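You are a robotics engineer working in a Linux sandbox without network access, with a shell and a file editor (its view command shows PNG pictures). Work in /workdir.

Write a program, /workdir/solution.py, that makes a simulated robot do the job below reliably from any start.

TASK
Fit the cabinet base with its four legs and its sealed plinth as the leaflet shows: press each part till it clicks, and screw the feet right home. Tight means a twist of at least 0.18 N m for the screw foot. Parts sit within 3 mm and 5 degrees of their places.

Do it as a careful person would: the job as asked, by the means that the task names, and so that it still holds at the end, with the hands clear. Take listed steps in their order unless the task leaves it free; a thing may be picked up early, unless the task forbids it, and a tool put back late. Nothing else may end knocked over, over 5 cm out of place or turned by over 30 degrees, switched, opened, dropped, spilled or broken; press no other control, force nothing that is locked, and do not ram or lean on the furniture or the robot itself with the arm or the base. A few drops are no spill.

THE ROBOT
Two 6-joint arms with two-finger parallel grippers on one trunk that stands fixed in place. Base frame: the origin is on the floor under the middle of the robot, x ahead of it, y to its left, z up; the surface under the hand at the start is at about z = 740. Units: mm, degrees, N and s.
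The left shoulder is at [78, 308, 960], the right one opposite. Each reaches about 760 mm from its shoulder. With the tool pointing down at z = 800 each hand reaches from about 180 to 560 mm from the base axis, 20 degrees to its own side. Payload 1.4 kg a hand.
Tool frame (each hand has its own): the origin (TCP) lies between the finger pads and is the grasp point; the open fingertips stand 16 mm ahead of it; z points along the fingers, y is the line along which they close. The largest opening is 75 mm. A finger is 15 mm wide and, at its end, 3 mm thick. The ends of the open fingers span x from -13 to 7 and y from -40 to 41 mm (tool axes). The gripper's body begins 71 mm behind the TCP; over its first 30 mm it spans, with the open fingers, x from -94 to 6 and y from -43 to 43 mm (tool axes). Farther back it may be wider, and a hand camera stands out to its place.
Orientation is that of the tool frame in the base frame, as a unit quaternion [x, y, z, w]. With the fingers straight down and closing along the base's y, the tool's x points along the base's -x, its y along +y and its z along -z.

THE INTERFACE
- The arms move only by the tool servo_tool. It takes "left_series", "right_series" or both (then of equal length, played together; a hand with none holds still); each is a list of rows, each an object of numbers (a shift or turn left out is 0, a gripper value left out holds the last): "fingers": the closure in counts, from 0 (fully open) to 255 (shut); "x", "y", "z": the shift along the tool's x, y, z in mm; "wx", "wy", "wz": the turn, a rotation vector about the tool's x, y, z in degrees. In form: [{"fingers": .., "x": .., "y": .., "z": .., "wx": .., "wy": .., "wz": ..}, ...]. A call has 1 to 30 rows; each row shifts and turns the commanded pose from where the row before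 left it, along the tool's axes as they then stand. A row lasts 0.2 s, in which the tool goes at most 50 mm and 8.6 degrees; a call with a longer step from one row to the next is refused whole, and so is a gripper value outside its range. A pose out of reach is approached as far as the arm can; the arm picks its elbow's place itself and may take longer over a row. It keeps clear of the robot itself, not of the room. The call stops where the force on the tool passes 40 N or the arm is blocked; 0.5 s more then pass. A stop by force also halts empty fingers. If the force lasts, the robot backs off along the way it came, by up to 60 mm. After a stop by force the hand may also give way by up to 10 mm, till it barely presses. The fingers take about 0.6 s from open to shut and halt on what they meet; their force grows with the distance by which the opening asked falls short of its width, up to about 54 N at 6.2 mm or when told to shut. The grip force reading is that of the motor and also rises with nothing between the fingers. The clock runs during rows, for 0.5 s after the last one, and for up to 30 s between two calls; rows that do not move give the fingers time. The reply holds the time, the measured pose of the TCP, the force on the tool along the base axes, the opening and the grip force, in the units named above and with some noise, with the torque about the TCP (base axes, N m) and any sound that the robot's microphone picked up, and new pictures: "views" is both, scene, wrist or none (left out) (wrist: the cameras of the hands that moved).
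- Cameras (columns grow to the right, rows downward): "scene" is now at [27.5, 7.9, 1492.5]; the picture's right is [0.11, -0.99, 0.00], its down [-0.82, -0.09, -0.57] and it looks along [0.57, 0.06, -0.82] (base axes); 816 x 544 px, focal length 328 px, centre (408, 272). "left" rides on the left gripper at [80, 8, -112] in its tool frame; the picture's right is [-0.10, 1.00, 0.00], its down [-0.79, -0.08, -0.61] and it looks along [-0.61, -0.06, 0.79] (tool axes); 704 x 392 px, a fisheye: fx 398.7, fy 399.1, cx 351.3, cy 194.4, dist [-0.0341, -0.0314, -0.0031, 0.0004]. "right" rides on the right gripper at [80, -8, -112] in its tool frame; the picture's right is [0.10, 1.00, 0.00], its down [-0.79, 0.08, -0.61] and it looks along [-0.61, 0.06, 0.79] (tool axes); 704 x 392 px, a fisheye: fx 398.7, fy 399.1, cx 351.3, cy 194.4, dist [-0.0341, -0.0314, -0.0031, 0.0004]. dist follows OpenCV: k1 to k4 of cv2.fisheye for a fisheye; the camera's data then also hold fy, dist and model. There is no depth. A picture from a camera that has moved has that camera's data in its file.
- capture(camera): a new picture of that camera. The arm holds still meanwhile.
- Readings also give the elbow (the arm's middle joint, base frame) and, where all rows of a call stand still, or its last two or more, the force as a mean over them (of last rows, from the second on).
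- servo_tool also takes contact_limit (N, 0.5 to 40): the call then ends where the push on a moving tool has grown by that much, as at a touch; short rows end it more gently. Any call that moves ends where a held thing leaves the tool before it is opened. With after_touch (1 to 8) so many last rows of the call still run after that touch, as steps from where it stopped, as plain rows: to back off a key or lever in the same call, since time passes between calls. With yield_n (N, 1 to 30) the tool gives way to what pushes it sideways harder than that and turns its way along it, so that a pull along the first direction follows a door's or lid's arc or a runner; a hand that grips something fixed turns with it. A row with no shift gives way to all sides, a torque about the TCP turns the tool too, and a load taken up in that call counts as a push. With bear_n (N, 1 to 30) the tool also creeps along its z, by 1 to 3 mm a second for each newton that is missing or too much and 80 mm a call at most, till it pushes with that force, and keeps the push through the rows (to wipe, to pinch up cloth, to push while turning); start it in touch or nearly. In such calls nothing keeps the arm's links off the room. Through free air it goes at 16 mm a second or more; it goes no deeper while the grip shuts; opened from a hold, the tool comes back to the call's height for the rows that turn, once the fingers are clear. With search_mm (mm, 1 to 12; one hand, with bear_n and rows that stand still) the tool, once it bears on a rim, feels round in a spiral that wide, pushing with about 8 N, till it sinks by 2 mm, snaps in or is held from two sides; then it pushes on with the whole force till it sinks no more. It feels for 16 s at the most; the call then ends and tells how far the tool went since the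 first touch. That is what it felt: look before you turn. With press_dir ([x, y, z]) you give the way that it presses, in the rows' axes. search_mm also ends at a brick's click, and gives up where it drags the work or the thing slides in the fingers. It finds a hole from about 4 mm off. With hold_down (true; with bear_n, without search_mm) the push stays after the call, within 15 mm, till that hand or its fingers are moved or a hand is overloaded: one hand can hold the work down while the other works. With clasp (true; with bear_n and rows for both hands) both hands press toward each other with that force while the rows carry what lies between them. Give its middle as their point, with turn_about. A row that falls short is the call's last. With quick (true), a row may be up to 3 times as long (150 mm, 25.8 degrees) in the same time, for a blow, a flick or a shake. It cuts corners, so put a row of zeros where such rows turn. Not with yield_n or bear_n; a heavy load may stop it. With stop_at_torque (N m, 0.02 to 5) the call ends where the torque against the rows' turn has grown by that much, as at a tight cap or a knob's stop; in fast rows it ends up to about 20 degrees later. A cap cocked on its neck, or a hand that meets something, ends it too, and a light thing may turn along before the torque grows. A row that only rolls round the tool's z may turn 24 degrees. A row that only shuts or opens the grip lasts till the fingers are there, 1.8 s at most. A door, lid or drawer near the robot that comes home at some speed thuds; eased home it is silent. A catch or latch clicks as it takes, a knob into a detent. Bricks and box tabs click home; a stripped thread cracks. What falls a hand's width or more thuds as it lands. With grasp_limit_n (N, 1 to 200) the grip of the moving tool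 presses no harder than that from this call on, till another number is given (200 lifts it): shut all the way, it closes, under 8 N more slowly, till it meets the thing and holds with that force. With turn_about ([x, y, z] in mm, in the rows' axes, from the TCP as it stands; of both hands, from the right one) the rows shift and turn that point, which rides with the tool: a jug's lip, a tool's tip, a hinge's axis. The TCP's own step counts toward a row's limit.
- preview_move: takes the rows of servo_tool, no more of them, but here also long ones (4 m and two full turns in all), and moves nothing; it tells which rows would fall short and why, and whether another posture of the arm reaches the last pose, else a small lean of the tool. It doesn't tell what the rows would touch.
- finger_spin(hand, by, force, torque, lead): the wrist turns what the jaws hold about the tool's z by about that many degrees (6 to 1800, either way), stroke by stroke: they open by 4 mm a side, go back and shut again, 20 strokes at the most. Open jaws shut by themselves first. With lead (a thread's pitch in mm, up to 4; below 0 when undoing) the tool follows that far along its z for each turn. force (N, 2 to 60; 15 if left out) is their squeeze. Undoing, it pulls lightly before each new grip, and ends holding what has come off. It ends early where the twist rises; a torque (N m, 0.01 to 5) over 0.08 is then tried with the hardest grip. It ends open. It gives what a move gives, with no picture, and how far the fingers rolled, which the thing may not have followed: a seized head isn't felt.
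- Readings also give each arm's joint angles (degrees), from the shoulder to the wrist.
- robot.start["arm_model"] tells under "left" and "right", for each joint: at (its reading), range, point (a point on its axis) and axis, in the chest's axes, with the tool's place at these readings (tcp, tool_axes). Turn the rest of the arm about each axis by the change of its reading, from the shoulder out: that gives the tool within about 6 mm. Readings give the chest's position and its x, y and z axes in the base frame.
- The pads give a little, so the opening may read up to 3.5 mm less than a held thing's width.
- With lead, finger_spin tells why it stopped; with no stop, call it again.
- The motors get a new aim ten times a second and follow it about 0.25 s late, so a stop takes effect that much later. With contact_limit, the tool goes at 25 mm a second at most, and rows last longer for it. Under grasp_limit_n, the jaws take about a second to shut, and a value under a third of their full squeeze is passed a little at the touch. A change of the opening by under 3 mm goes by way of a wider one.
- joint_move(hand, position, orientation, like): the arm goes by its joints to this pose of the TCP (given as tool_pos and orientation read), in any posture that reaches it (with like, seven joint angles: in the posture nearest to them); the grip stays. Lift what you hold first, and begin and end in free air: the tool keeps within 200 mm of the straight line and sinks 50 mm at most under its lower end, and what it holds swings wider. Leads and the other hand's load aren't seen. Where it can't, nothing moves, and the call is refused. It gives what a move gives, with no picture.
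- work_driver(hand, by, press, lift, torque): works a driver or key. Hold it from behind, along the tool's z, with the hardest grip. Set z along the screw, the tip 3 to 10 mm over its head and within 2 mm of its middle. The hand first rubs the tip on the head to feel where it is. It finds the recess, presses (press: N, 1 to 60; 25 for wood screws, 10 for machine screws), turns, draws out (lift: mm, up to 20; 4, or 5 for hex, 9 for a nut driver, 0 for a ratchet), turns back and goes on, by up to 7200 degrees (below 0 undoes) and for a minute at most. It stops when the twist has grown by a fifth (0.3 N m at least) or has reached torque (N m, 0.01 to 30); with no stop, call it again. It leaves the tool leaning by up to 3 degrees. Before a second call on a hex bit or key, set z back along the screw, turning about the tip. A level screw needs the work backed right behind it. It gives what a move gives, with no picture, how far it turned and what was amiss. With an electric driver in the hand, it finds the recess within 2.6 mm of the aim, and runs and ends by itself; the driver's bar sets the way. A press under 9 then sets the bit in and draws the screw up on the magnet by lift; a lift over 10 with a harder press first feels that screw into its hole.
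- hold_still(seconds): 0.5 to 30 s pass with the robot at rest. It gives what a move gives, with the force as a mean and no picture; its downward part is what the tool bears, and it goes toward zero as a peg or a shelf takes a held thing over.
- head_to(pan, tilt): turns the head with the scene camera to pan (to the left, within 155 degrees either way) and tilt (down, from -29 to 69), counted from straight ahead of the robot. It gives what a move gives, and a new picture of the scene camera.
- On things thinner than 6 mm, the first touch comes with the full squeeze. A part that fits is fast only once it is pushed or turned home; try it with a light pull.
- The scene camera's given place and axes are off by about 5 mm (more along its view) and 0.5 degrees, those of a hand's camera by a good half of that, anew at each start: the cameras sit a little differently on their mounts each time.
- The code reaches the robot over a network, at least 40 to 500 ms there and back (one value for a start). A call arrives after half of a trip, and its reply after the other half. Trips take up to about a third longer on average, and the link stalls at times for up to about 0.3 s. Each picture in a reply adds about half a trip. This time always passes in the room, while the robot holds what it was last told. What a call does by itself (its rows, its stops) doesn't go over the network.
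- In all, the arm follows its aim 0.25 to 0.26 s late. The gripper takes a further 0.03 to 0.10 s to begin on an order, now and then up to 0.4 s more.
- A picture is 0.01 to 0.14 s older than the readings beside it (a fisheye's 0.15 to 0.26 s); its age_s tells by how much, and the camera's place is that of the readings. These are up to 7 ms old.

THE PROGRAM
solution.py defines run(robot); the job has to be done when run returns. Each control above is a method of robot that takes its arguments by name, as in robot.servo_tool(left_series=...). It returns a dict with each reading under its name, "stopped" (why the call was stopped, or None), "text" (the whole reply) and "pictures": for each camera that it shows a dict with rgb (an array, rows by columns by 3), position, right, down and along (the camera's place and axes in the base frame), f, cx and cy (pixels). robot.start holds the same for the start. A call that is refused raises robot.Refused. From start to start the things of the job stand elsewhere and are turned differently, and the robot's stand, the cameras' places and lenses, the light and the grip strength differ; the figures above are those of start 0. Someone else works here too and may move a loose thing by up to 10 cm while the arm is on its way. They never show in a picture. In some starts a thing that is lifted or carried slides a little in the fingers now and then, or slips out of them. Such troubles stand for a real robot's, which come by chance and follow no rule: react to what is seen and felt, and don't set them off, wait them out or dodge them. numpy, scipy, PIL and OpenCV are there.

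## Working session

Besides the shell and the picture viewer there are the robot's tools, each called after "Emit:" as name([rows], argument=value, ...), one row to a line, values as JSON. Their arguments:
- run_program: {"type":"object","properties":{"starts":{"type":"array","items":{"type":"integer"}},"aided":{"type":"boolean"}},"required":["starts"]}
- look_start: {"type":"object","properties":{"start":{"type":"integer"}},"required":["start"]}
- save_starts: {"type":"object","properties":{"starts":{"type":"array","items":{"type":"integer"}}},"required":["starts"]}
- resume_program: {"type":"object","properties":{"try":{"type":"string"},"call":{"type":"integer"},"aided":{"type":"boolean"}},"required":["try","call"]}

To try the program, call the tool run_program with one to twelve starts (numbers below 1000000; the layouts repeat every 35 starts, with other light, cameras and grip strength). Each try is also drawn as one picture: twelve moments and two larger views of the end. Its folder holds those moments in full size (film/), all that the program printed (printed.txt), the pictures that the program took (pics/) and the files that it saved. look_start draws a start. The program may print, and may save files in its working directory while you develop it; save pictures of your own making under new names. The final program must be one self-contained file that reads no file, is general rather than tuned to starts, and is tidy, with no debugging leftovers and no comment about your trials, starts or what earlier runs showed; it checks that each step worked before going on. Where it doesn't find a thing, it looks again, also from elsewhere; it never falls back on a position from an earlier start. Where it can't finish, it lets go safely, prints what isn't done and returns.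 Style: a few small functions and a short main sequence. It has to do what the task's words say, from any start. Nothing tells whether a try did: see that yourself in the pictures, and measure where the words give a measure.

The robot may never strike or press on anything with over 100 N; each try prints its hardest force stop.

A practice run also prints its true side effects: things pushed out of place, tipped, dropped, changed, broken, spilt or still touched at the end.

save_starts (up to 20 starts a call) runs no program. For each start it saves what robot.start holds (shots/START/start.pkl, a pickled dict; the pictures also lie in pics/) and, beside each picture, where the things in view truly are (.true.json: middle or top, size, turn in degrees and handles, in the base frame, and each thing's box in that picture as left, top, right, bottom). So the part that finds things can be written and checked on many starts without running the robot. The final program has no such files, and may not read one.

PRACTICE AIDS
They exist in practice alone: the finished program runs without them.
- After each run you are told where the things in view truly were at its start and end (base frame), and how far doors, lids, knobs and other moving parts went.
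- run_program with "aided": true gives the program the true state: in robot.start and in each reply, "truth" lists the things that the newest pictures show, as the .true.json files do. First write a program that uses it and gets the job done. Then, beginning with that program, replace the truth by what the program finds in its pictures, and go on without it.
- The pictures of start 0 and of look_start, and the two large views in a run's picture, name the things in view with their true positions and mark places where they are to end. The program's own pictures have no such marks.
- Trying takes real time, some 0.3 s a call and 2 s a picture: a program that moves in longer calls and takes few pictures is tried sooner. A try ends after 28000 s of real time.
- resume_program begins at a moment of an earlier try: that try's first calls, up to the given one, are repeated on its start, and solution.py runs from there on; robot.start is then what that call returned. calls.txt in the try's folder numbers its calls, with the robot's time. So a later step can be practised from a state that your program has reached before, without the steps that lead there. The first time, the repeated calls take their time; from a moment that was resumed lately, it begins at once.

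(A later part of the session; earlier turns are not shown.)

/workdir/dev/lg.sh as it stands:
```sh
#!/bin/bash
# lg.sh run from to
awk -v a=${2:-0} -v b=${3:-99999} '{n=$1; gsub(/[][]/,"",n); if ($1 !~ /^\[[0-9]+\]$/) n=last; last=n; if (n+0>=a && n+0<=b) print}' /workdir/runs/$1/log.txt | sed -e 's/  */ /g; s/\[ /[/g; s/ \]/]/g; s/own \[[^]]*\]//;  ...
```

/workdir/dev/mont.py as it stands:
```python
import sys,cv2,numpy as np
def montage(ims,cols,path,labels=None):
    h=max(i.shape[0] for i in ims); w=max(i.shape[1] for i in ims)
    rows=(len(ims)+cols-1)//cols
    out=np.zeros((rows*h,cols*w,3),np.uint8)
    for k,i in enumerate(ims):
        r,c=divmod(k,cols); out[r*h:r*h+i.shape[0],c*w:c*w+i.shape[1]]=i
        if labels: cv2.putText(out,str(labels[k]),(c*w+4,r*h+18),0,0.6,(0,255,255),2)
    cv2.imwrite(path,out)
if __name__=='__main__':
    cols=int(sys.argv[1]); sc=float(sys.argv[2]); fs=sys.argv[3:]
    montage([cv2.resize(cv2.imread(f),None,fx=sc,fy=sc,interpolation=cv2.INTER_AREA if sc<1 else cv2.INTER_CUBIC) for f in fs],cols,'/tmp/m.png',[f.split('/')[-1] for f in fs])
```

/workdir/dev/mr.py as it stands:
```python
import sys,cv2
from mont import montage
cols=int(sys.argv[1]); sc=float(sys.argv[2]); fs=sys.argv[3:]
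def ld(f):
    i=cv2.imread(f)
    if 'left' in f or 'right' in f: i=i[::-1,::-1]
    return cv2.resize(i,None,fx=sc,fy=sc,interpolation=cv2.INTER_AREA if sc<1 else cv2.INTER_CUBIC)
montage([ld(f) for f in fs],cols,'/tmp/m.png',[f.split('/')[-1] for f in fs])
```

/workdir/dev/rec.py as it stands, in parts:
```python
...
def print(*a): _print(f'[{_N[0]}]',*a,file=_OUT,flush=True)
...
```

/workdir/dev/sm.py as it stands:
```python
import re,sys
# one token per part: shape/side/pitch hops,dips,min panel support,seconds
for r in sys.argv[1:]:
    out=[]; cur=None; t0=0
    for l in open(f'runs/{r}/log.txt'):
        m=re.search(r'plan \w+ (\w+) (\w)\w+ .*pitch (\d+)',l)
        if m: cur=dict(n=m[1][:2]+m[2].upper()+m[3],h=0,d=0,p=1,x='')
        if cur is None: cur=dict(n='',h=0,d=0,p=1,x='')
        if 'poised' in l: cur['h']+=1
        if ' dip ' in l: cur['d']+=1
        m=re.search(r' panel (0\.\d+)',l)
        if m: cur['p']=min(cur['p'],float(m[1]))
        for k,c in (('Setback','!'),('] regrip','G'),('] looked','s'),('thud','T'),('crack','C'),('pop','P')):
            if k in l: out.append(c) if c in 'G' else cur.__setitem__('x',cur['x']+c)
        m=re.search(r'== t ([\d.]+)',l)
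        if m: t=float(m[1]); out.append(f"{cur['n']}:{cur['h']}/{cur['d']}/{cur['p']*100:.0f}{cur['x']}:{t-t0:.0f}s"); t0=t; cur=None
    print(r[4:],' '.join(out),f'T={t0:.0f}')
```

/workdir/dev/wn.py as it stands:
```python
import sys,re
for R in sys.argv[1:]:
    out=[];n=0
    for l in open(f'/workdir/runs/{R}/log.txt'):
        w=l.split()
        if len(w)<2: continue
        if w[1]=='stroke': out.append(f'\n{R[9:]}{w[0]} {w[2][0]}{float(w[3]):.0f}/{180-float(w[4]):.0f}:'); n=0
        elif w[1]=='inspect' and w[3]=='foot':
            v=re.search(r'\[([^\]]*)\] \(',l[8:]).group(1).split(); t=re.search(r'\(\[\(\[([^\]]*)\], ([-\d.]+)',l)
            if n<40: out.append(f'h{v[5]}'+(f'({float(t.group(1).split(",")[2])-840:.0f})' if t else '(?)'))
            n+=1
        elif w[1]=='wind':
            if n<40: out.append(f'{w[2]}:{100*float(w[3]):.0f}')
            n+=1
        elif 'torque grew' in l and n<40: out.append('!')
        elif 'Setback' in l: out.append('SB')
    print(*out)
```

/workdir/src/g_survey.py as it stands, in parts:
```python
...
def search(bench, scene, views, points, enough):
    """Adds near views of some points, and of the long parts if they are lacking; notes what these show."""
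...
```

```bash
cd /workdir; python3 dev/sm.py $(cd runs; ls -d 026_start*) | cut -c1-400; for k in 9 10; do grep -h "pop\|crack\|thud" runs/026_start$k/log.txt | cut -c1-150; done
```

```text
start0 :0/0/100ss:224s soL0:1/1/90:44s soR40:3/1/83:52s soL30:5/1/87:52s soR20:2/1/98:50s tuR30:2/1/80:36s tuL30:4/1/80:51s tuR0:2/1/80:42s tuL0:4/1/79:54s clL30:1/1/72:39s clR15:1/1/77:57s foR40:7/2/85:73s :0/0/0!:175s :0/0/7!:31s :0/0/84:18s foL40:1/1/88:47s :0/0/75!ssssssss:334s foR0:4/1/76sssssssss:364s :0/0/14!ssssssssss:472s :0/0/2!ssssssssss:414s T=2626
start10 :0/0/100ss:255s soL0:1/1/87:41s soL20:2/1/95:50s soR0:4/1/95:54s soR10:5/1/92:92s tuR0:3/1/78:36s tuR0:1/1/79:32s tuL30:1/1/77:42s tuL0:2/1/78:35s clR0:5/1/74:63s clL0:2/1/74:46s foR30:2/1/85:53s :0/0/83:154s foL0:1/1/80:52s :0/0/77:149s foR30:3/1/83:55s :0/0/37!:148s :0/0/86:24s foL0:2/1/70:52s :0/0/79!:229s :0/0/82!:314s :0/0/83!:408s :0/0/82!:393s T=2779
start12 :0/0/100sss:258s soR0:3/1/94:51s soL0:3/1/97:64s soR0:2/1/87:44s G soL20:1/1/91:75s tuL0:1/1/77:38s tuR45:3/1/87:53s tuR0:2/1/78:38s tuL0:3/1/78:48s clL0:3/1/75:50s clR0:1/1/74:52s foL30:2/1/85:57s :0/0/82:147s foR30:2/1/84:56s :0/0/81:163s foL0:5/1/75:68s :0/0/33!:160s :0/0/84:21s foR0:1/1/74:47s :0/0/78s:172s G boR30:4/1/77s:139s T=1800
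start13 :0/0/100ss:231s soR0:4/1/88:62s G soR0:1/1/85:80s soL0:1/1/88:41s soL40:2/1/81:35s tuL15:2/1/72:36s tuR45:2/1/79:44s tuL0:3/1/74:45s tuR0:1/1/74:44s clL15:3/1/74:45s clR15:1/1/67:52s foL40:3/1/86:56s :0/0/100!:10s :0/0/100!:3s :0/0/100!:3s :0/0/100!:3s :0/0/100!:3s T=795
start20 :0/0/100ss:231s soL0:1/1/86:41s soR0:1/1/96:44s soL10:1/1/82:42s soR0:6/2/91:57s tuR0:3/1/72:38s tuL30:2/1/77:45s tuL0:3/1/69:36s tuR0:2/1/77:40s clL15:1/1/74!:56s :0/0/72:10s clR15:3/1/78:50s foR40:0/0/100!ssss:204s foR60:2/1/63:50s :0/0/100!:12s :0/0/100!:4s :0/0/100!:3s T=963
start22 :0/0/100ss:211s soL0:3/1/87:51s soL0:3/1/92:49s soR0:3/1/96:49s soR0:1/1/92:32s tuR0:2/1/77:37s tuR0:2/1/80:34s tuL0:3/1/73:52s G tuL60:2/1/71:94s clR0:12/5/72:95s clL0:4/1/70:60s foL50:0/0/30!:57s foL50:0/0/31!:59s foL30:5/1/67:61s :0/0/80:154s foR0:4/2/80:58s :0/0/78:149s T=1304
start25 :0/0/100ss:250s soL0:3/1/90:57s soR0:3/1/96:56s soR20:5/1/86:50s soL30:4/1/93:60s tuR30:4/1/83:59s tuL30:2/1/80:53s tuR15:5/1/77:60s tuL0:2/1/76:46s clR45:0/0/100!s:49s clR45:16/8/80:141s clL15:2/1/77:61s foR40:3/1/87:65s :0/0/77!sssssssss:378s foR30:3/1/87sssssss:353s :0/0/72ssssssss:510s foL20:1/1/75ssssssss:339s :0/0/28!ssssssssss:504s T=3091
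start28 :0/0/100sssssss:370s soR0:2/1/80:45s soL10:2/1/87:45s soR30:4/1/81:48s soL30:0/0/100!s:52s soL30:3/1/87:40s tuL30:1/1/82:35s tuL45:3/1/74:41s tuR0:2/1/75:50s tuR15:4/1/72:40s clR30:3/1/73:44s clL0:7/2/69:77s foL40:12/4/86:106s :0/0/67!sssssssss:316s foR40:44/12/74sssssss:492s :0/0/58!sssssssssss:496s foL0:4/1/73sssssssssss:344s T=2642
start29 :0/0/100ss:224s soR0:2/1/91:45s soL40:2/1/83:51s soR0:5/1/91:52s G G :0/0/100!s:102s G G soL40:5/1/86:124s tuL15:2/1/73:35s tuR15:1/1/72:40s tuL0:1/1/78:40s tuR0:4/1/77:47s clR15:3/1/77:41s clL0:2/1/71:56s :0/0/100!s:55s :0/0/100!sssssssssss:399s foR40:4/1/87sssssssssss:374s :0/0/49sssssssssss:458s foL30:2/1/86ssssssssssss:390s :0/0/68ssssssssssss:485s T=3017
start4 :0/0/100sss:238s soL0:4/1/88:48s soL30:5/1/80:43s soR20:2/1/98:48s soR0:6/2/93:52s tuR0:1/1/76:30s tuR30:5/1/86:41s tuR0:4/1/81:40s tuL0:3/1/75:42s clL30:0/0/100!sss:117s clL30:8/3/78!:84s :0/0/77:11s clR0:4/1/74:52s foR20:4/1/81:47s :0/0/41!:170s :0/0/87:22s foR40:3/1/84:53s :0/0/0!:193s :0/0/0!:20s T=1349
start6 :0/0/100ss:226s soR0:1/1/92:45s soL0:1/1/97:50s soR0:1/1/92:39s soL30:0/0/100!s:46s soL40:19/8/80:121s tuR15:2/1/73:45s tuL15:4/1/69:49s tuL0:1/1/76:30s tuR0:1/1/77:37s clL15:3/1/75:55s clR15:1/1/74:47s foL20:2/1/78:52s :0/0/28!:142s :0/0/83:18s foR40:2/1/90:51s :0/0/82:139s foL0:1/1/67:45s :0/0/10!:175s :0/0/90:17s foR0:3/1/73:50s :0/0/81s:159s G G boR30:13/5/85!:176s :5/1/78!:74s :0/0/91s
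start9 :0/0/100ss:258s soL40:4/1/79:55s soR20:3/1/97:56s soL0:4/1/87:56s G soR30:2/1/87:81s tuR15:3/1/75:42s tuL15:1/1/71:44s tuR0:4/1/76:52s tuL0:5/1/71:53s clL15:3/1/77:49s clR15:0/0/100!s:41s clR15:4/1/79:52s foR50:40/12/79!:408s foL10:0/0/100!ss:91s foR0:5/1/74:62s :0/0/66!:468s :0/0/82!:470s T=2339
```

```bash
cd /workdir; W=150 dev/lg.sh 026_start10 660 694; echo; W=150 dev/lg.sh 026_start9 395 450 | grep -v "panel 0\|inhand"
```

```text
[661] >> ['stopped in row 2 (right hand): the torque grew by the amount asked; the commanded pose is now the measured one'] stopped in row 2 (right ha
[661] wind 4 -0.21 -1.07 0.0 [0.6 3.1 0.8]
[662] >> ['stopped in row 2 (right hand): the torque grew by the amount asked; the commanded pose is now the measured one'] stopped in row 2 (right ha
[662] wind 6 0.0 -0.85 0.0 [0.4 0.5 0.6]
[666] panel 0.86 131 [-0. 0.1 -1.4 -4.8 2.4 0.4]
[666] inspect screw foot 0.76 90 [0. -0. -7.6 0. -0.4 -2.1] ([([258, -149, 840], -138, 0)], [([371, -46], -97.0)])
[668] == t 1382.4 cpu 186 home 13
[668] choose screw foot [[27]] [9] [30] (0,)
[668] plan screw foot left [-115. -100.] pitch 0 [-0. 0. 22.] 51
[672] pick screw foot left [463.2 265.7 761.4] 1 0.83 [-0.6 3.5 1. -0.1 -1.5 0.3]
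[675] grip 49.5 [-0.2 -0.4 -0.1 -1.2 1.1 0.6]
[677] inhand 0.79 [0.3 1.3 1. -1.7 -0.1 0.8] 49.5
[679] panel 0.73 338 [-0. 0.4 0.2 0.8 0.6 0.9]
[679] inhand 0.72 [0.3 -0.6 0.1 0.8 -0.1 -1.] 49.5
[681] panel 0.71 324 [-0.1 -0. -0. 0.3 -0.7 0.1]
[681] inhand 0.73 [-0. 0. 0.2 -0.1 0. 0.] 49.5
[681] poised [1.3 1.1 1.5] rot [0.4 -0.2 -0.4] F [-0.2 0.2 0.6] [([286, 80, 870], -131, 3)]
[683] panel 0.71 323 [0. -0. -0. -0.1 0.1 0.1]
[683] inhand 0.73 [0. -0.1 -0.1 0.1 -0. -0.1] 49.5
[683] poised [0.1 0. 0.7] rot [0.1 -0.4 -0.4] F [0.5 1.1 0.9] [([284, 79, 869], -131, 3)]
[684] dip 0 [-2. 2.1 17.7] rot [0.2 0.1 -0.4] F [-0.2 0.2 2.6] 
[685] bear 0 [-1.9 1.8 16.9] rot [0.1 0. -0.3] F [0.6 0. 4.3] 
[686] turned [-0.8 2.9 16.9] rot [0.2 -0.1 -39.7] F [1.9 -0.5 2.7] 
[689] panel 0.7 320 [-0.1 -0.1 0.4 -2.7 0.8 0.3]
[689] inhand 0.81 [-0.1 -2.8 -0.1 0.4 0. -0.5] 49.5
[689] pulled [-0.4 1.6 20.9] rot [-0.7 -2.3 -40.] F [-0.1 -0.7 -3.4] [([284, 82, 864], -170, 2)]
[694] == t 1434.2 cpu 190 home 13
[694] stroke left 242.5 165.00000000000003

[399] choose screw foot [[98, 40, 40, 33], [43, 63, 34, 49], [48, 50, 48, 55], [41, 46, 42, 42]] [7, 10, 2, 15] [24, 19, 30, 26] (3, 2, 1, 0)
[399] plan screw foot right [115. 45.] pitch 50 [-6.9 0. 18.8] 51
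[402] pick screw foot right [677.4 -385.4 758.6] 1 0.85 [1.1 -0.4 -12.6 -1.9 0.4 0.1]
[406] grip 50.0 [-0.2 -0.6 -0.3 -2.4 -1.7 -0.2]
[412] poised [1.2 -1.8 0.5] rot [-0.5 -0. -0.2] F [-0.6 -1.1 0.7] [([474, -158, 866], 31, 1)]
[413] poised [1. -1.2 0.5] rot [-0.3 -0.1 -0.2] F [0.3 0.2 0.2] [([474, -157, 866], 31, 1)]
[415] poised [-8.3 -6.3 0.8] rot [-0.1 0.1 1.5] F [0.1 0.2 0.5] [([473, -156, 866], 31, 1)]
[417] poised [-1.8 -0.9 -0.3] rot [0. 0.3 -0.9] F [-0.4 0.1 0.1] [([480, -150, 865], 30, 1)]
[419] poised [-0. -0.2 -0.7] rot [-0. 0. 0.3] F [0.2 0.6 0.8] [([482, -150, 865], 30, 1)]
[420] dip 0 [3.2 0.8 21.3] rot [-0.3 -0.8 0.3] F [-0.5 -0.5 2.5] 
[421] bear 0 [3.2 -0.1 20.7] rot [-0.4 -0.7 0.3] F [0.4 -0.4 4.7] 
[422] turned [4.4 1.5 21.1] rot [-0.3 -1.6 -39.9] F [-2.1 -0.4 2.2] 
[425] pulled [2.5 4.7 25.9] rot [-0. -1.6 -39.7] F [1. 0.3 -1.7] [([486, -151, 866], -10, 3)]
[428] poised [0.5 -0.5 -0.2] rot [0.1 -0.1 -1.1] F [0.6 -0.3 0.8] [([483, -150, 865], 30, 1)]
[429] dip 1 [4.4 0.6 21.3] rot [-0.2 -1. -1.2] F [0.2 -0.3 2.1] 
[430] bear 1 [4.3 0.1 20.5] rot [-0.3 -0.9 -1.2] F [-0.2 0.1 4.9] 
[431] turned [6.2 1.5 21.2] rot [-0.1 -1.5 -41.7] F [-1.6 -1.7 1.9] 
[434] pulled [5.3 4.5 26.] rot [0. -1.5 -42.5] F [0.4 0.1 -2.4] [([489, -152, 866], -11, 2)]
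[436] poised [0.4 1.4 0.4] rot [0.1 -0.1 -0.] F [0.3 0.3 0.4] [([483, -150, 866], 32, 1)]
[438] poised [2.4 -0.9 -0.3] rot [-0.2 -0.3 1.4] F [0.5 0.5 0.9] [([482, -150, 865], 32, 1)]
[440] poised [0.2 -0.2 0.4] rot [0. -0.1 0.2] F [-0.2 0.4 0.5] [([481, -150, 866], 30, 1)]
[441] dip 2 [2.2 0.2 21.3] rot [-0.3 -0.8 0.1] F [-0.3 0.2 2.3] 
[442] bear 2 [2. -0.6 20.7] rot [-0.4 -0.7 0.1] F [0. -0.3 4.3] 
[443] turned [2. 0.6 20.9] rot [-0.4 -1.1 -40.2] F [-1.1 -0.6 2.4] 
[446] pulled [1.9 3.4 26.2] rot [-0.1 -1.3 -42.1] F [-0.2 -0.3 -1.6] [([484, -152, 866], -10, 2)]
[449] poised [0.1 -2.5 0.2] rot [-0.3 0. 1.] F [1.4 0.9 0.6] [([482, -152, 866], 32, 1)]
```

```bash
cd /workdir; W=150 dev/lg.sh 026_start9 408 417 | grep "panel 0\|inhand"; W=150 dev/lg.sh 026_start9 612 641 | grep -v "panel 0\|inhand"; cd runs/026_start9; python3 ../../dev/mr.py 4 0.8 d0408_h0.jpg d0412_h0.jpg d0415_h0.jpg d0415_t.jpg 2>&1 | tail -1; ls d040* d041*
```

```text
[408] inhand 0.6 [0.3 1.6 -0.2 1.2 0.1 -1.5] 50.0
[411] panel 0.84 165 [-0.1 -0.2 0.1 -0.1 -0.2 0.1]
[411] inhand 0.63 [0. 0.1 -0.1 0.3 -0. -0.1] 50.0
[415] panel 0.87 175 [-0.1 0. 0.1 -0.8 -0.1 0.2]
[415] inhand 0.63 [-0. 0.2 1.3 -9.8 -0.2 0.5] 50.0
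[417] panel 0.89 166 [-0. 0.1 -0. 0.1 0. 0.]
[417] inhand 0.61 [0.1 0.1 -0.7 -1.1 0.1 0.1] 50.0
[613] pick screw foot right [425. -69.2 769.8] 39 0.57 [0.4 -1.7 1.4 0.4 -0.1 2.1]
[617] grip 51.8 [0. 0.1 -0. 1.1 -0.5 0.9]
[622] poised [-0.6 -1.2 0.3] rot [-0.3 0. -0.] F [-0.3 -0.1 0.4] [([330, -170, 868], 107, 20)]
[623] poised [-1. -1.2 -0.4] rot [-0.2 0.2 0.1] F [-0.1 -0.2 0.1] [([329, -170, 867], 108, 20)]
[625] poised [1.5 0.4 0.4] rot [-0.7 -4.6 3.5] F [-0.8 0.7 0.8] [([330, -170, 868], 107, 20)]
[627] poised [2.5 0.8 1.1] rot [-0.9 -3. 1.2] F [-0.9 -0.1 0.1] [([332, -169, 868], 105, 19)]
[629] poised [-0.1 0.6 -0.5] rot [0.2 0.6 -0.4] F [0. 0.2 0.1] [([330, -169, 866], 105, 18)]
[630] dip 0 [-2.8 2.1 22.1] rot [0.9 0.6 -0.6] F [-0.8 -0.4 0.1] 
[631] bear 0 [-2.5 5.7 21.5] rot [1.7 0.1 -0.7] F [0. 0.2 0.6] 
[632] turned [2.1 7.6 13.8] rot [1.7 -0.1 -40.8] F [2.2 0.6 0.1] 
[635] pulled [3.3 7.7 19.2] rot [1. -1.1 -41.3] F [-0.2 0.4 -0.7] [([331, -163, 860], 65, 16)]
[640] == t 1401.4 cpu 229 home 10
[640] stroke right 242.5 165.00000000000003

d0402_p.jpg
d0408_h0.jpg
d0411_h0.jpg
d0411_t.jpg
d0415_h0.jpg
d0415_t.jpg
d0417_h0.jpg
d0417_t.jpg
d0419_h0.jpg
d0419_t.jpg
```

```bash
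cd /workdir/runs/026_start9; ls d06[0-3]*; python3 ../../dev/mr.py 4 0.8 d0402_p.jpg d0411_h0.jpg d0415_h0.jpg d0415_t.jpg d0613_p.jpg d0619_h0.jpg d0621_h0.jpg d0629_h0.jpg 2>&1 | tail -1; W=150 ../../dev/lg.sh 026_start9 568 621 | grep -v "panel 0"
```

```text
d0613_p.jpg
d0619_h0.jpg
d0621_h0.jpg
d0621_t.jpg
d0625_h0.jpg
d0625_t.jpg
d0627_h0.jpg
d0627_t.jpg
d0629_h0.jpg
d0629_t.jpg
d0635_h0.jpg
d0635_t.jpg
[568] Setback: the screw foot does not go in
[568] 5 ['run', 'work', 'fit_next', 'put_in', 'enter']
[582] == t 1248.3 cpu 192 home 10
[582] choose screw foot [[98, 40, 40, 33], [43, 63, 34, 49], [37, 46, 32, 49], [41, 46, 42, 42]] [7, 10, 17, 15] [24, 19, 30, 25] (3, 2, 0, 1)
[582] plan screw foot left [-115. 45.] pitch 10 [1.6 0. 21.9] 51
[585] pick screw foot left [435.5 -64.8 777.2] 52 0.17 [0.8 1.2 -0.8 2.4 -14. -3.]
[585] Setback: the screw foot is not where it was
[585] 6 ['run', 'work', 'fit_next', 'put_in', 'pick_up', 'look_again']
[603] looked left 8 285 4 [0. 0. 0. 0. 0. 0. 0.6 0.]
[609] looked right 1 47 2 [0.]
[610] part screw foot 0.47 [418. -68.8 767.9] 9 False
[610] part screw foot 0.16 [548.6 685.5 765.1] 5 False
[610] part screw foot 0.16 [473.5 682.4 772.1] 5 False
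[610] part screw foot 0.15 [552.8 686.8 761.1] 2 False
[610] part screw foot 0.47 [418. -68.8 767.9] 9 False
[610] part screw foot 0.16 [548.6 685.5 765.1] 5 False
[610] part screw foot 0.15 [458.5 680.5 760.4] 2 False
[610] part screw foot 0.15 [552.8 686.8 761.1] 2 False
[610] part screw foot 0.61 [425. -69.2 769.8] 39 True
[610] part screw foot 0.15 [528.7 683.5 780.9] 135 False
[610] part screw foot 0.15 [544.3 675.5 782.2] 138 False
[610] part screw foot 0.15 [478.2 674. 754.1] 177 False
[611] == t 1339.5 cpu 220 home 10
[611] choose screw foot [[98, 40, 40, 33], [43, 63, 34, 49], [41, 46, 42, 42], [36, 34, 25, 25]] [7, 10, 15, 19] [24, 19, 30, 25] (1, 2, 0, 3)
[611] plan screw foot right [115. -100.] pitch 0 [-0. 0. 22.] 51
[613] pick screw foot right [425. -69.2 769.8] 39 0.57 [0.4 -1.7 1.4 0.4 -0.1 2.1]
[617] grip 51.8 [0. 0.1 -0. 1.1 -0.5 0.9]
[619] inhand 0.35 [0. -4.5 6. 2.6 -0.2 4.1] 51.8
[621] inhand 0.34 [0.1 1.3 0.5 -0.1 -0.1 0.3] 51.8
```

View /tmp/m.png

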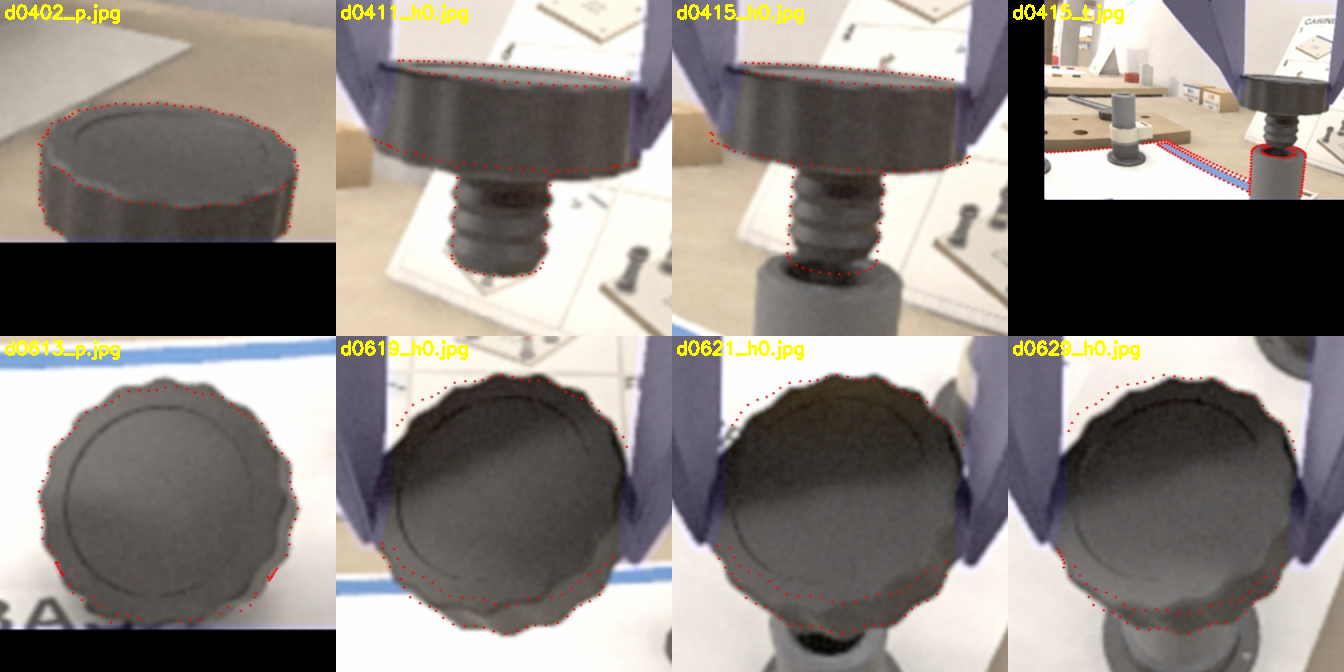

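```bash
cd /workdir; cat > dev/th.py <<'E'
import sys,re,numpy as np
def vec(l,k=0): return np.array(re.findall(r'\[([-\d. ]+)\]',l[7:])[k].split(),float)
for R in sys.argv[1:]:
    foot=False;n=0
    for l in open(f'/workdir/runs/{R}/log.txt'):
        w=l.split()
        if len(w)<2: continue
        if w[1]=='plan': foot='foot' in l; pitch=w[w.index('pitch')+1]; n=0
        if not foot: continue
        if w[1]=='poised': t=re.search(r'\(\[([^\]]*)\], ([-\d.]+), ([-\d.]+)',l); P=t and (t.group(1),t.group(3))
        if w[1]=='dip': d=vec(l)
        if w[1]=='bear': b=vec(l)
        if w[1]=='turned': u=vec(l)
        if w[1]=='pulled':
            p=vec(l); t=re.search(r'\(\[([^\]]*)\], ([-\d.]+), ([-\d.]+)',l); n+=1
            if n<5: print(R[9:],w[0],pitch,P,'dip',d,b[2],u[2],'rise',round(p[2]-u[2],1),'F',vec(l,2)[2],t and (t.group(1),t.group(3)))
E
python3 dev/th.py $(cd runs; ls -d 026_start*) | tr -d "'" | sed 's/  */ /g'
```

```text
0 [362] 40 (557.0, -122.0, 867.0, 0) dip [ 3. 0.5 21.4] 20.4 21.2 rise 4.6 F -1.5 (559.0, -122.0, 866.0, 0)
0 [376] 40 (557.0, -122.0, 865.0, 0) dip [-0. -0.4 20. ] 18.6 18.7 rise 0.4 F -4.9 (554.0, -123.0, 859.0, 0)
0 [527] 40 (556.0, 22.0, 866.0, 0) dip [ 0.1 -0.4 20.4] 19.3 18.6 rise 0.4 F -4.5 (554.0, 23.0, 859.0, 0)
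0 [689] 0 (307.0, -92.0, 868.0, 1) dip [ 0.7 0.7 17.1] 16.9 16.1 rise 0.6 F -6.3 (308.0, -92.0, 859.0, 0)
10 [381] 30 (406.0, -151.0, 865.0, 0) dip [-0.9 -0.5 19.1] 19.0 18.6 rise 0.5 F -6.6 (405.0, -151.0, 859.0, 0)
10 [486] 0 (395.0, 81.0, 868.0, 1) dip [ 0.1 -1. 17.5] 17.1 16.6 rise 0.3 F -7.0 (396.0, 80.0, 859.0, 0)
10 [583] 30 (259.0, -153.0, 866.0, 1) dip [ 0.6 0.7 18.8] 18.6 18.1 rise 0.1 F -7.7 (259.0, -152.0, 859.0, 0)
10 [689] 0 (284.0, 79.0, 869.0, 3) dip [-2. 2.1 17.7] 16.9 16.9 rise 4.0 F -3.4 (284.0, 82.0, 864.0, 2)
12 [368] 30 (447.0, 121.0, 866.0, 0) dip [-0.9 0.4 19.7] 18.9 18.8 rise 0.3 F -5.6 (445.0, 122.0, 859.0, 0)
12 [452] 30 (434.0, -107.0, 866.0, 0) dip [-1. -0.5 19.2] 19.0 18.7 rise 0.4 F -7.9 (433.0, -108.0, 859.0, 0)
12 [560] 0 (301.0, 130.0, 867.0, 2) dip [-0. -0.6 17.7] 17.3 16.8 rise 0.0 F -8.1 (301.0, 130.0, 859.0, 0)
12 [662] 0 (258.0, -88.0, 866.0, 3) dip [-0.3 0.4 18.3] 18.1 17.4 rise -0.6 F -8.7 (258.0, -88.0, 860.0, 0)
13 [375] 40 (520.0, 141.0, 865.0, 0) dip [ 0.7 0.6 19.9] 18.9 18.8 rise 0.5 F -4.0 (519.0, 141.0, 859.0, 0)
20 [439] 60 (463.0, 66.0, 867.0, 4) dip [ 0.7 1.7 19.8] 18.9 19.2 rise -0.4 F -0.3 (464.0, 67.0, 862.0, 3)
22 [454] 30 (279.0, -199.0, 866.0, 0) dip [ 0.3 0.2 18.7] 18.0 17.3 rise -0.3 F -3.7 (278.0, -200.0, 859.0, 0)
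22 [544] 0 (423.0, -204.0, 868.0, 3) dip [ 0.4 -0.1 18.6] 18.3 18.1 rise 3.5 F -0.7 (421.0, -203.0, 863.0, 3)
22 [556] 0 (423.0, -203.0, 869.0, 3) dip [ 0.6 0.8 18.6] 17.4 17.1 rise 0.4 F -6.2 (423.0, -203.0, 859.0, 0)
25 [435] 40 (561.0, 19.0, 867.0, 0) dip [ 0.6 -0.3 20.5] 18.9 19.4 rise -0.2 F -1.7 (559.0, 18.0, 859.0, 0)
25 [596] 30 (558.0, -125.0, 867.0, 1) dip [-0.8 -0.1 19.5] 18.7 18.7 rise -0.1 F -5.4 (558.0, -126.0, 859.0, 0)
25 [927] 20 (325.0, -124.0, 869.0, 0) dip [-0.5 0.4 18.9] 18.6 17.9 rise 0.9 F -6.7 (325.0, -124.0, 859.0, 0)
28 [445] 40 (577.0, 94.0, 866.0, 0) dip [ 3.9 0.1 21.5] 20.7 20.7 rise 2.3 F -1.3 (579.0, 92.0, 863.0, 1)
28 [457] 40 (575.0, 93.0, 865.0, 0) dip [ 2.8 -0.6 21.5] 20.3 20.7 rise 5.2 F -1.9 (579.0, 92.0, 866.0, 1)
28 [468] 40 (576.0, 94.0, 866.0, 0) dip [ 3.3 -0.7 21.3] 20.4 20.7 rise 1.9 F -1.7 (578.0, 92.0, 862.0, 1)
28 [479] 40 (575.0, 92.0, 866.0, 0) dip [-0.4 -0.9 20. ] 18.5 18.3 rise 1.0 F -4.3 (574.0, 93.0, 859.0, 0)
28 [647] 40 (578.0, -47.0, 863.0, 2) dip [ 0.8 1.7 22.1] 20.8 21.7 rise 7.6 F -1.5 (578.0, -47.0, 868.0, 2)
28 [660] 40 (580.0, -47.0, 865.0, 2) dip [ 3. 2.4 22.1] 20.4 21.2 rise 7.8 F -1.1 (584.0, -47.0, 869.0, 3)
28 [672] 40 (579.0, -46.0, 865.0, 2) dip [ 2.8 3.4 22. ] 20.8 21.2 rise 5.0 F -0.5 (578.0, -49.0, 865.0, 2)
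28 [685] 40 (578.0, -50.0, 863.0, 2) dip [ 0.8 -1.5 22. ] 20.5 21.1 rise 7.0 F -1.0 (579.0, -49.0, 868.0, 2)
28 [1143] 0 (349.0, 109.0, 869.0, 1) dip [ 0.2 -1. 17.2] 16.8 16.2 rise 1.1 F -6.2 (351.0, 108.0, 859.0, 0)
29 [580] 40 (476.0, -111.0, 865.0, 0) dip [-2.2 -0.9 19.4] 18.9 18.8 rise 0.6 F -6.2 (475.0, -112.0, 859.0, 0)
29 [927] 30 (497.0, 119.0, 865.0, 0) dip [ 0.2 -0.4 19.5] 18.9 18.5 rise 0.8 F -6.7 (496.0, 119.0, 859.0, 0)
4 [447] 20 (477.0, -228.0, 866.0, 0) dip [ 0.3 0.7 18.7] 18.1 17.9 rise 1.1 F -7.0 (477.0, -227.0, 859.0, 0)
4 [582] 40 (538.0, -3.0, 866.0, 0) dip [-1.6 -0.5 19.5] 18.5 18.7 rise 0.9 F -6.9 (535.0, -4.0, 859.0, 0)
6 [419] 20 (488.0, 120.0, 867.0, 1) dip [ 1. -0.6 18.2] 17.6 17.2 rise 1.1 F -6.5 (489.0, 120.0, 859.0, 0)
6 [519] 40 (479.0, -103.0, 867.0, 0) dip [ 0.3 0.4 20.6] 18.5 18.2 rise 1.0 F -4.6 (476.0, -105.0, 859.0, 0)
6 [603] 0 (346.0, 136.0, 870.0, 1) dip [ 1.6 -1.3 16.3] 15.7 14.8 rise 1.6 F -6.1 (347.0, 135.0, 859.0, 0)
6 [723] 0 (321.0, -87.0, 867.0, 3) dip [ 0.2 0.5 18.9] 18.3 17.9 rise -0.8 F -7.5 (320.0, -87.0, 859.0, 0)
9 [425] 50 (482.0, -150.0, 865.0, 1) dip [ 3.2 0.8 21.3] 20.7 21.1 rise 4.8 F -1.7 (486.0, -151.0, 866.0, 3)
9 [434] 50 (483.0, -150.0, 865.0, 1) dip [ 4.4 0.6 21.3] 20.5 21.2 rise 4.8 F -2.4 (489.0, -152.0, 866.0, 2)
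9 [446] 50 (481.0, -150.0, 866.0, 1) dip [ 2.2 0.2 21.3] 20.7 20.9 rise 5.3 F -1.6 (484.0, -152.0, 866.0, 2)
9 [457] 50 (483.0, -150.0, 866.0, 1) dip [ 3.8 0.2 21.3] 20.5 20.9 rise 4.4 F -1.3 (486.0, -152.0, 866.0, 2)
9 [635] 0 (330.0, -169.0, 866.0, 18) dip [-2.8 2.1 22.1] 21.5 13.8 rise 5.4 F -0.7 (331.0, -163.0, 860.0, 16)
```

```bash
cd /workdir/runs; python3 ../dev/wn.py 026_start0 026_start25 026_start28 026_start29 026_start4 026_start22 | cut -c1-300; python3 ../dev/mr.py 4 0.8 026_start0/d0560_f.jpg 026_start0/d0560_t.jpg 026_start25/d0462_f.jpg 026_start25/d0462_t.jpg 026_start28/d0521_f.jpg 026_start28/d0996_f.jpg 026_start22/d0391_t.jpg 026_start20/d0356_p.jpg
```

```text
0[381] r118/45: h18.6(19) 118:5 h16.1(17) 118:6 h14.8(16) 118:6 h13.(14) 118:4 h11.7(13) 118:7 h10.(11) 118:8 h8.9(9) 118:8 h7.1(8) 118:6 h5.8(6) 118:3 h4.1(4) 118:5 h2.4(3) 118:6 h0.2(1) 16:7 28:6 40:8 52:7 64:10 76:5 88:19 100:31 ! 112:1 ! 114:-2 SB 
0[477] r118/45: h0.2(0) ! 15:-30 6:34 ! 18:-23 13:35 ! 25:-17 ! 19:-4 SB 
0[496] r128/45: h-1.3(0) ! 4:-23 ! 6:-8 h-0.7(0) 
0[532] l90/60: h18.1(19) 91:3 h15.8(18) 91:7 h14.(17) 91:7 h13.(15) 91:6 h11.(14) SB 
0[809] r232/15: h5.3(19) 233:4 h15.6(16) 233:3 h12.8(13) 233:5 h9.2(9) 233:9 h5.8(6) 233:5 h4.9(3) 233:31 h1.9(0) ! 139:-19 15:31 ! 27:-11 19:35 ! 31:-6 24:43 ! 36:-5 27:37 ! 39:-21 31:34 ! 43:-5 36:33 ! 48:-18 40:32 ! 52:0 ! 47:-12 SB 
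0[1003] r242/15: h7.1(0) ! 243:-16 7:32 ! 19:5 10:59 ! 22:3 12:50 ! 24:-8 13:65 ! 25:6 14:56 ! 26:1 16:69 ! 28:1 17:71 ! 29:15 18:57 ! 30:-8 20:56 ! 32:-9 22:61 ! 34:-5 25:52 ! 37:0 27:34 ! 39:2 29:61 ! 41:0 30:54 ! 42:-15 31:36 ! 43:3 36:29 ! 48:-2 39:44 ! 51:-5 41:34 ! 53:-6 44:31 ! 56:-3 SB
SB 
25[440] l90/60: h18.5(19) 91:10 h16.(18) 91:4 h14.(17) SB 
25[702] r110/60: h18.1(19) 111:6 h16.2(17) 111:5 h14.8(16) 111:8 h13.2(14) 111:8 h11.3(13) 111:3 h10.1(11) 111:8 h8.4(10) 111:4 h6.5(8) 111:4 h6.(7) 111:4 h5.1(5) 111:6 h3.3(4) 111:8 h1.9(2) 111:6 h0.4(1) 25:10 37:6 49:14 61:27 73:54 75:107 h-1.2(0) 
25[1037] r242/15: h4.(19) 243:7 h15.1(16) 243:6 h12.1(12) 243:2 h8.8(9) 243:8 h4.9(6) 243:5 h1.2(2) 89:3 101:5 113:9 125:4 137:7 149:1 161:8 173:22 185:36 ! 197:-15 195:29 ! 207:-7 198:35 ! 210:-5 201:36 ! 213:-1 205:36 ! 217:-1 ! 209:-5 SB
SB 
28[484] l100/60: h18.(19) 101:6 h20.(18) 101:6 h14.3(16) 101:6 h12.(15) 101:7 h11.(13) 101:8 h10.(12) SB 
28[881] r100/60: h17.1(19) 101:9 h16.3(18) 101:9 h15.1(16) 101:5 h13.2(15) 101:6 h12.5(13) 101:4 h11.2(12) 101:8 h10.2(11) 101:4 h7.2(9) 101:9 h6.1(8) 101:8 h4.8(7) 101:8 h3.1(5) 101:5 h3.3(4) 101:7 h1.8(2) 101:9 h-0.(1) 4:5 16:5 28:6 40:4 52:9 64:10 76:11 88:29 100:74 101:92 h-0.9(0) ! 4:-29 ! 6:-3
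SB SB SB 
29[712] r202/15: h18.5(19) 203:2 h15.1(16) 203:5 h12.(13) 203:7 h8.9(11) 203:7 h6.5(8) 203:4 h3.4(5) 203:6 h0.7(2) 52:8 64:4 76:7 88:6 100:9 112:5 124:7 136:7 148:4 160:6 172:24 184:32 ! 196:-18 ! 194:1 h-1.7(0) 
29[1068] l202/15: h17.8(19) 203:6 h15.5(16) 203:8 h12.7(13) 203:3 h9.9(11) 203:-1 h7.1(8) 203:4 h4.3(5) 203:1 h1.5(2) 106:5 118:9 130:9 142:8 154:5 166:15 178:28 190:85 192:113 h-1.9(0)
SB SB 
4[452] r230/0: h16.6(19) 231:6 h14.(16) 231:1 h10.7(13) 231:3 h7.4(9) 231:4 h4.2(6) 231:6 h0.9(3) 66:4 78:5 90:3 102:6 114:8 126:9 138:7 150:3 162:8 174:6 186:6 198:2 210:5 222:5 231:19 h-2.(0) 4:16 16:31 ! 28:-24 25:32 ! 37:-5 29:30 ! 41:9 32:45 ! 44:2 35:50 ! 47:10 38:42 ! 50:16 SB 
4[543] r230/0: h-2.6(0) 4:65 ! 8:25 4:87 h-2.7(0) 
4[587] r98/45: h18.7(19) 98:5 h16.9(18) 98:11 h15.5(16) 98:8 h14.1(15) 98:6 h12.8(14) 98:9 h12.(12) 98:5 h10.5(11) 98:7 h8.5(10) 98:7 h7.5(8) 98:5 h6.2(7) 98:6 h5.(5) 98:6 h3.2(4) 98:5 h3.(3) 98:4 h1.1(1) 77:4 89:10 98:5 h-0.8(0) 4:10 16:19 28:27 ! 40:-9 ! 38:5 SB 
4[701] l98/45: SB 
4[710] l98/45:
SB SB 
22[459] r252/15: h17.9(19) 253:5 h14.5(16) 253:6 h11.3(12) 253:6 h8.(9) 253:7 h4.3(5) 253:3 h0.4(2) 28:3 40:2 52:4 64:8 76:2 88:10 100:5 112:7 124:22 136:36 140:32 ! 144:9 ! 142:9 h-4.1(0) 
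22[561] r230/0: h17.1(19) 231:10 h13.7(16) 231:3 h11.(13) 231:1 h7.3(9) 231:1 h4.4(6) 231:5 h1.1(3) 80:7 92:8 104:10 116:5 128:5 140:6 152:4 164:9 176:3 188:4 200:9 212:10 224:9 231:14 h-2.(0) 4:16 16:36 ! 28:3 ! 25:3 h-2.7(0)
```

View /tmp/m.png

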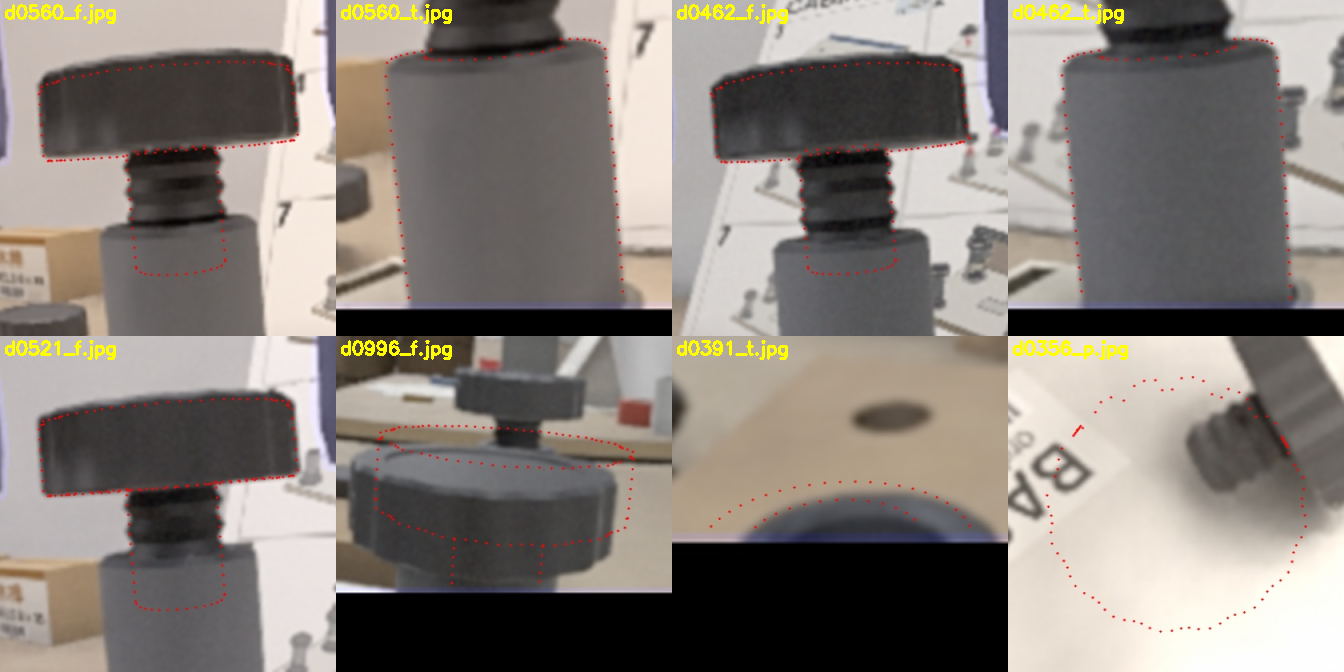

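```bash
cd /workdir; W=130 dev/lg.sh 026_start28 620 645 | grep "plan\|pick\|grip \|inhand\|panel 0" | head -12; echo; W=130 dev/lg.sh 026_start20 335 357| grep -v "^\[...\] panel"; echo; grep -h drawn runs/026_start*/log.txt | sed 's/  */ /g'; grep -c drawn runs/026_start*/log.txt | tr '\n' ' ' | sed 's/runs.026_start//g; s/.log.txt//g'; echo; python3 - <<'E'
import glob,re,numpy as np
for f in sorted(glob.glob('/workdir/runs/026_start*/log.txt')):
    first=True;o=[]
    for l in open(f):
        w=l.split()
        if len(w)>1 and w[1] in('plan','regrip'): nm=w[3][:4]+(w[w.index('pitch')+1] if 'pitch' in w else 'G'); first=True
        if len(w)>1 and w[1]=='inhand':
            v=np.array(re.findall(r'\[([-\d. ]+)\]',l[7:])[0].split(),float); s=float(w[2])
            if np.linalg.norm(v[3:])>3.5: o.append(f'{w[0]}{nm}{"F" if first else ""}:{np.linalg.norm(v[3:]):.0f}({"" if first else ps}>{s})')
            first=False; ps=s
    print(f[23:25],*o)
E
```

```text
[625] plan screw foot right [-115. 45.] pitch 40 [-5.8 0. 19.9] 51
[627] pick screw foot right [673.8 -333.3 758.6] 1 0.87 [0.2 -0.2 7.1 0.3 0.7 -1.]
[630] grip 50.0 [-0.2 0.1 -0. 1.2 2.1 0.1]
[632] inhand 0.59 [0. 0.4 4.3 -2.8 -0.2 1.2] 50.0
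[634] panel 0.9 120 [0.2 -0.2 0.2 -0.7 0.9 -0.5]
[634] inhand 0.58 [-0.1 1.8 -0.3 -2.4 -0.1 0.8] 50.0
[638] panel 0.84 109 [-0. 0. 0. 0.4 -0.5 -0.2]
[638] inhand 0.61 [0.2 -0.1 1. -1.5 -0.2 0.3] 50.0
[641] panel 0.89 107 [0. -0.1 0.1 0. 0.2 0.]
[641] inhand 0.6 [0.1 0.2 1.1 -0.9 -0.2 0.2] 50.0

[338] inspect plinth clip 0.73 110 [0. 0. 1.3 -0.2 -0.2 -1.4] ([([454, -162, 794], -94, 0)], [([412, -43], -95.0)])
[340] == t 689.9 cpu 124 home 10
[340] choose screw foot [[52, 35, 41, 31], [58, 59, 58, 63], [300, 300, 300, 300], [43, 63, 32, 51]] [9, 2, 0, 10] [24, 19, 30, 28
[340] fetch 0.5 32 right [-0.5 130.3 -0.2 -7.2 0. 27.4] 49.553445268425435
[342] pick screw foot right [659. -43.1 758.5] 0 0.88 [-0.3 -0.3 6.4 0. 1.6 -0.6]
[345] grip 50.1 [0. -0.1 -0.3 0.1 0.7 0.8]
[347] inhand 0.59 [1. -0.6 5.2 -1.4 0.3 0.5] 50.1
[353] choose screw foot [[52, 35, 41, 31], [58, 59, 58, 63], [54, 54, 54, 52], [43, 63, 32, 51]] [9, 2, 15, 10] [24, 19, 30, 28] (
[353] plan screw foot right [115. 45.] pitch 40 [5.8 0. 19.9] 51
[356] pick screw foot right [425.8 -31.7 776.9] 52 0.19 [1.1 1.7 -2.5 6.5 -6.1 -8.]
[356] Setback: the screw foot is not where it was
[356] 6 ['run', 'work', 'fit_next', 'put_in', 'pick_up', 'look_again']

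[108] drawn 88.31584595893537 90 [ 0. 0. 11.5 419.5 -44.2 758. ] [ 4.9 -1.5 -0.9] [0. 0.3 0. ]
[121] drawn 75.64798231603243 80 [ 0. 0. -101.6 446.9 53.9 758. ] [ 7.3 2.3 -0.6] [ 0.1 0.2 -0.3]
[159] drawn 30.633160487157625 35 [ 0. 0. -106.7 438.4 43.8 758. ] [ 8.1 3. -0.5] [-0.5 0.8 -0.2]
[115] drawn 87.20721221707606 90 [ -0. -0. 0.6 448.9 -28.5 758. ] [ 6.9 -0.4 -1.6] [-0.2 0.3 0.2]
[140] drawn 22.288287989125365 25 [ -0. 0. -1.1 442.4 -27.8 758. ] [ 4.7 -0.8 0.3] [ 0.2 0.3 -0.3]
[160] drawn 21.82822466449295 25 [ 0. 0. 179.5 443. -3.9 758. ] [ 4.2 0.1 -0.3] [ 0.2 0.3 -0.1]
[166] drawn 28.37198723251504 30 [ -0. -0. -97. 435.8 -106.8 758. ] [ 5.7 -0.1 1.1] [ 0.1 0.5 -0.3]
[114] drawn 49.39053318454012 50 [ -0. 0. -92.7 443.8 5. 758. ] [ 4.7 1.2 -1.3] [ 0. 0.1 -0.2]
[138] drawn 22.887373953247334 25 [ 0. -0. -91.6 434.5 3.6 758. ] [ 5.8 0.1 -1.4] [-0.1 0.3 0.1]
0:1 10:0 12:0 13:2 20:0 22:0 25:2 28:1 29:0 4:1 6:2 9:0 
0/ [174]sock20F:4(>0.69) [350]foot40F:4(>0.62) [519]foot40:4(0.55>0.58)
10 [345]clip0F:5(>0.71)
12 [179]220GF:4(>0.57) [303]clip0F:4(>0.66) [828]stri10F:12(>0.63)
13 [172]sock0F:4(>0.64) [365]foot40:5(0.52>0.65)
20 [439]foot60:7(0.36>0.44)
22 [263]309GF:7(>0.64) [389]foot50F:4(>0.56) [414]foot50F:4(>0.67)
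25 [267]tube15:5(0.65>0.7)
28 [714]foot40:5(0.64>0.6)
29 [915]foot30F:5(>0.59)
4/
6/ [288]tube15:5(0.64>0.49) [507]foot40F:4(>0.6) [920]boar30:4(0.47>0.54)
9/ [393]clip15:4(0.62>0.42) [415]foot50:10(0.63>0.63) [619]foot0F:5(>0.35)
```

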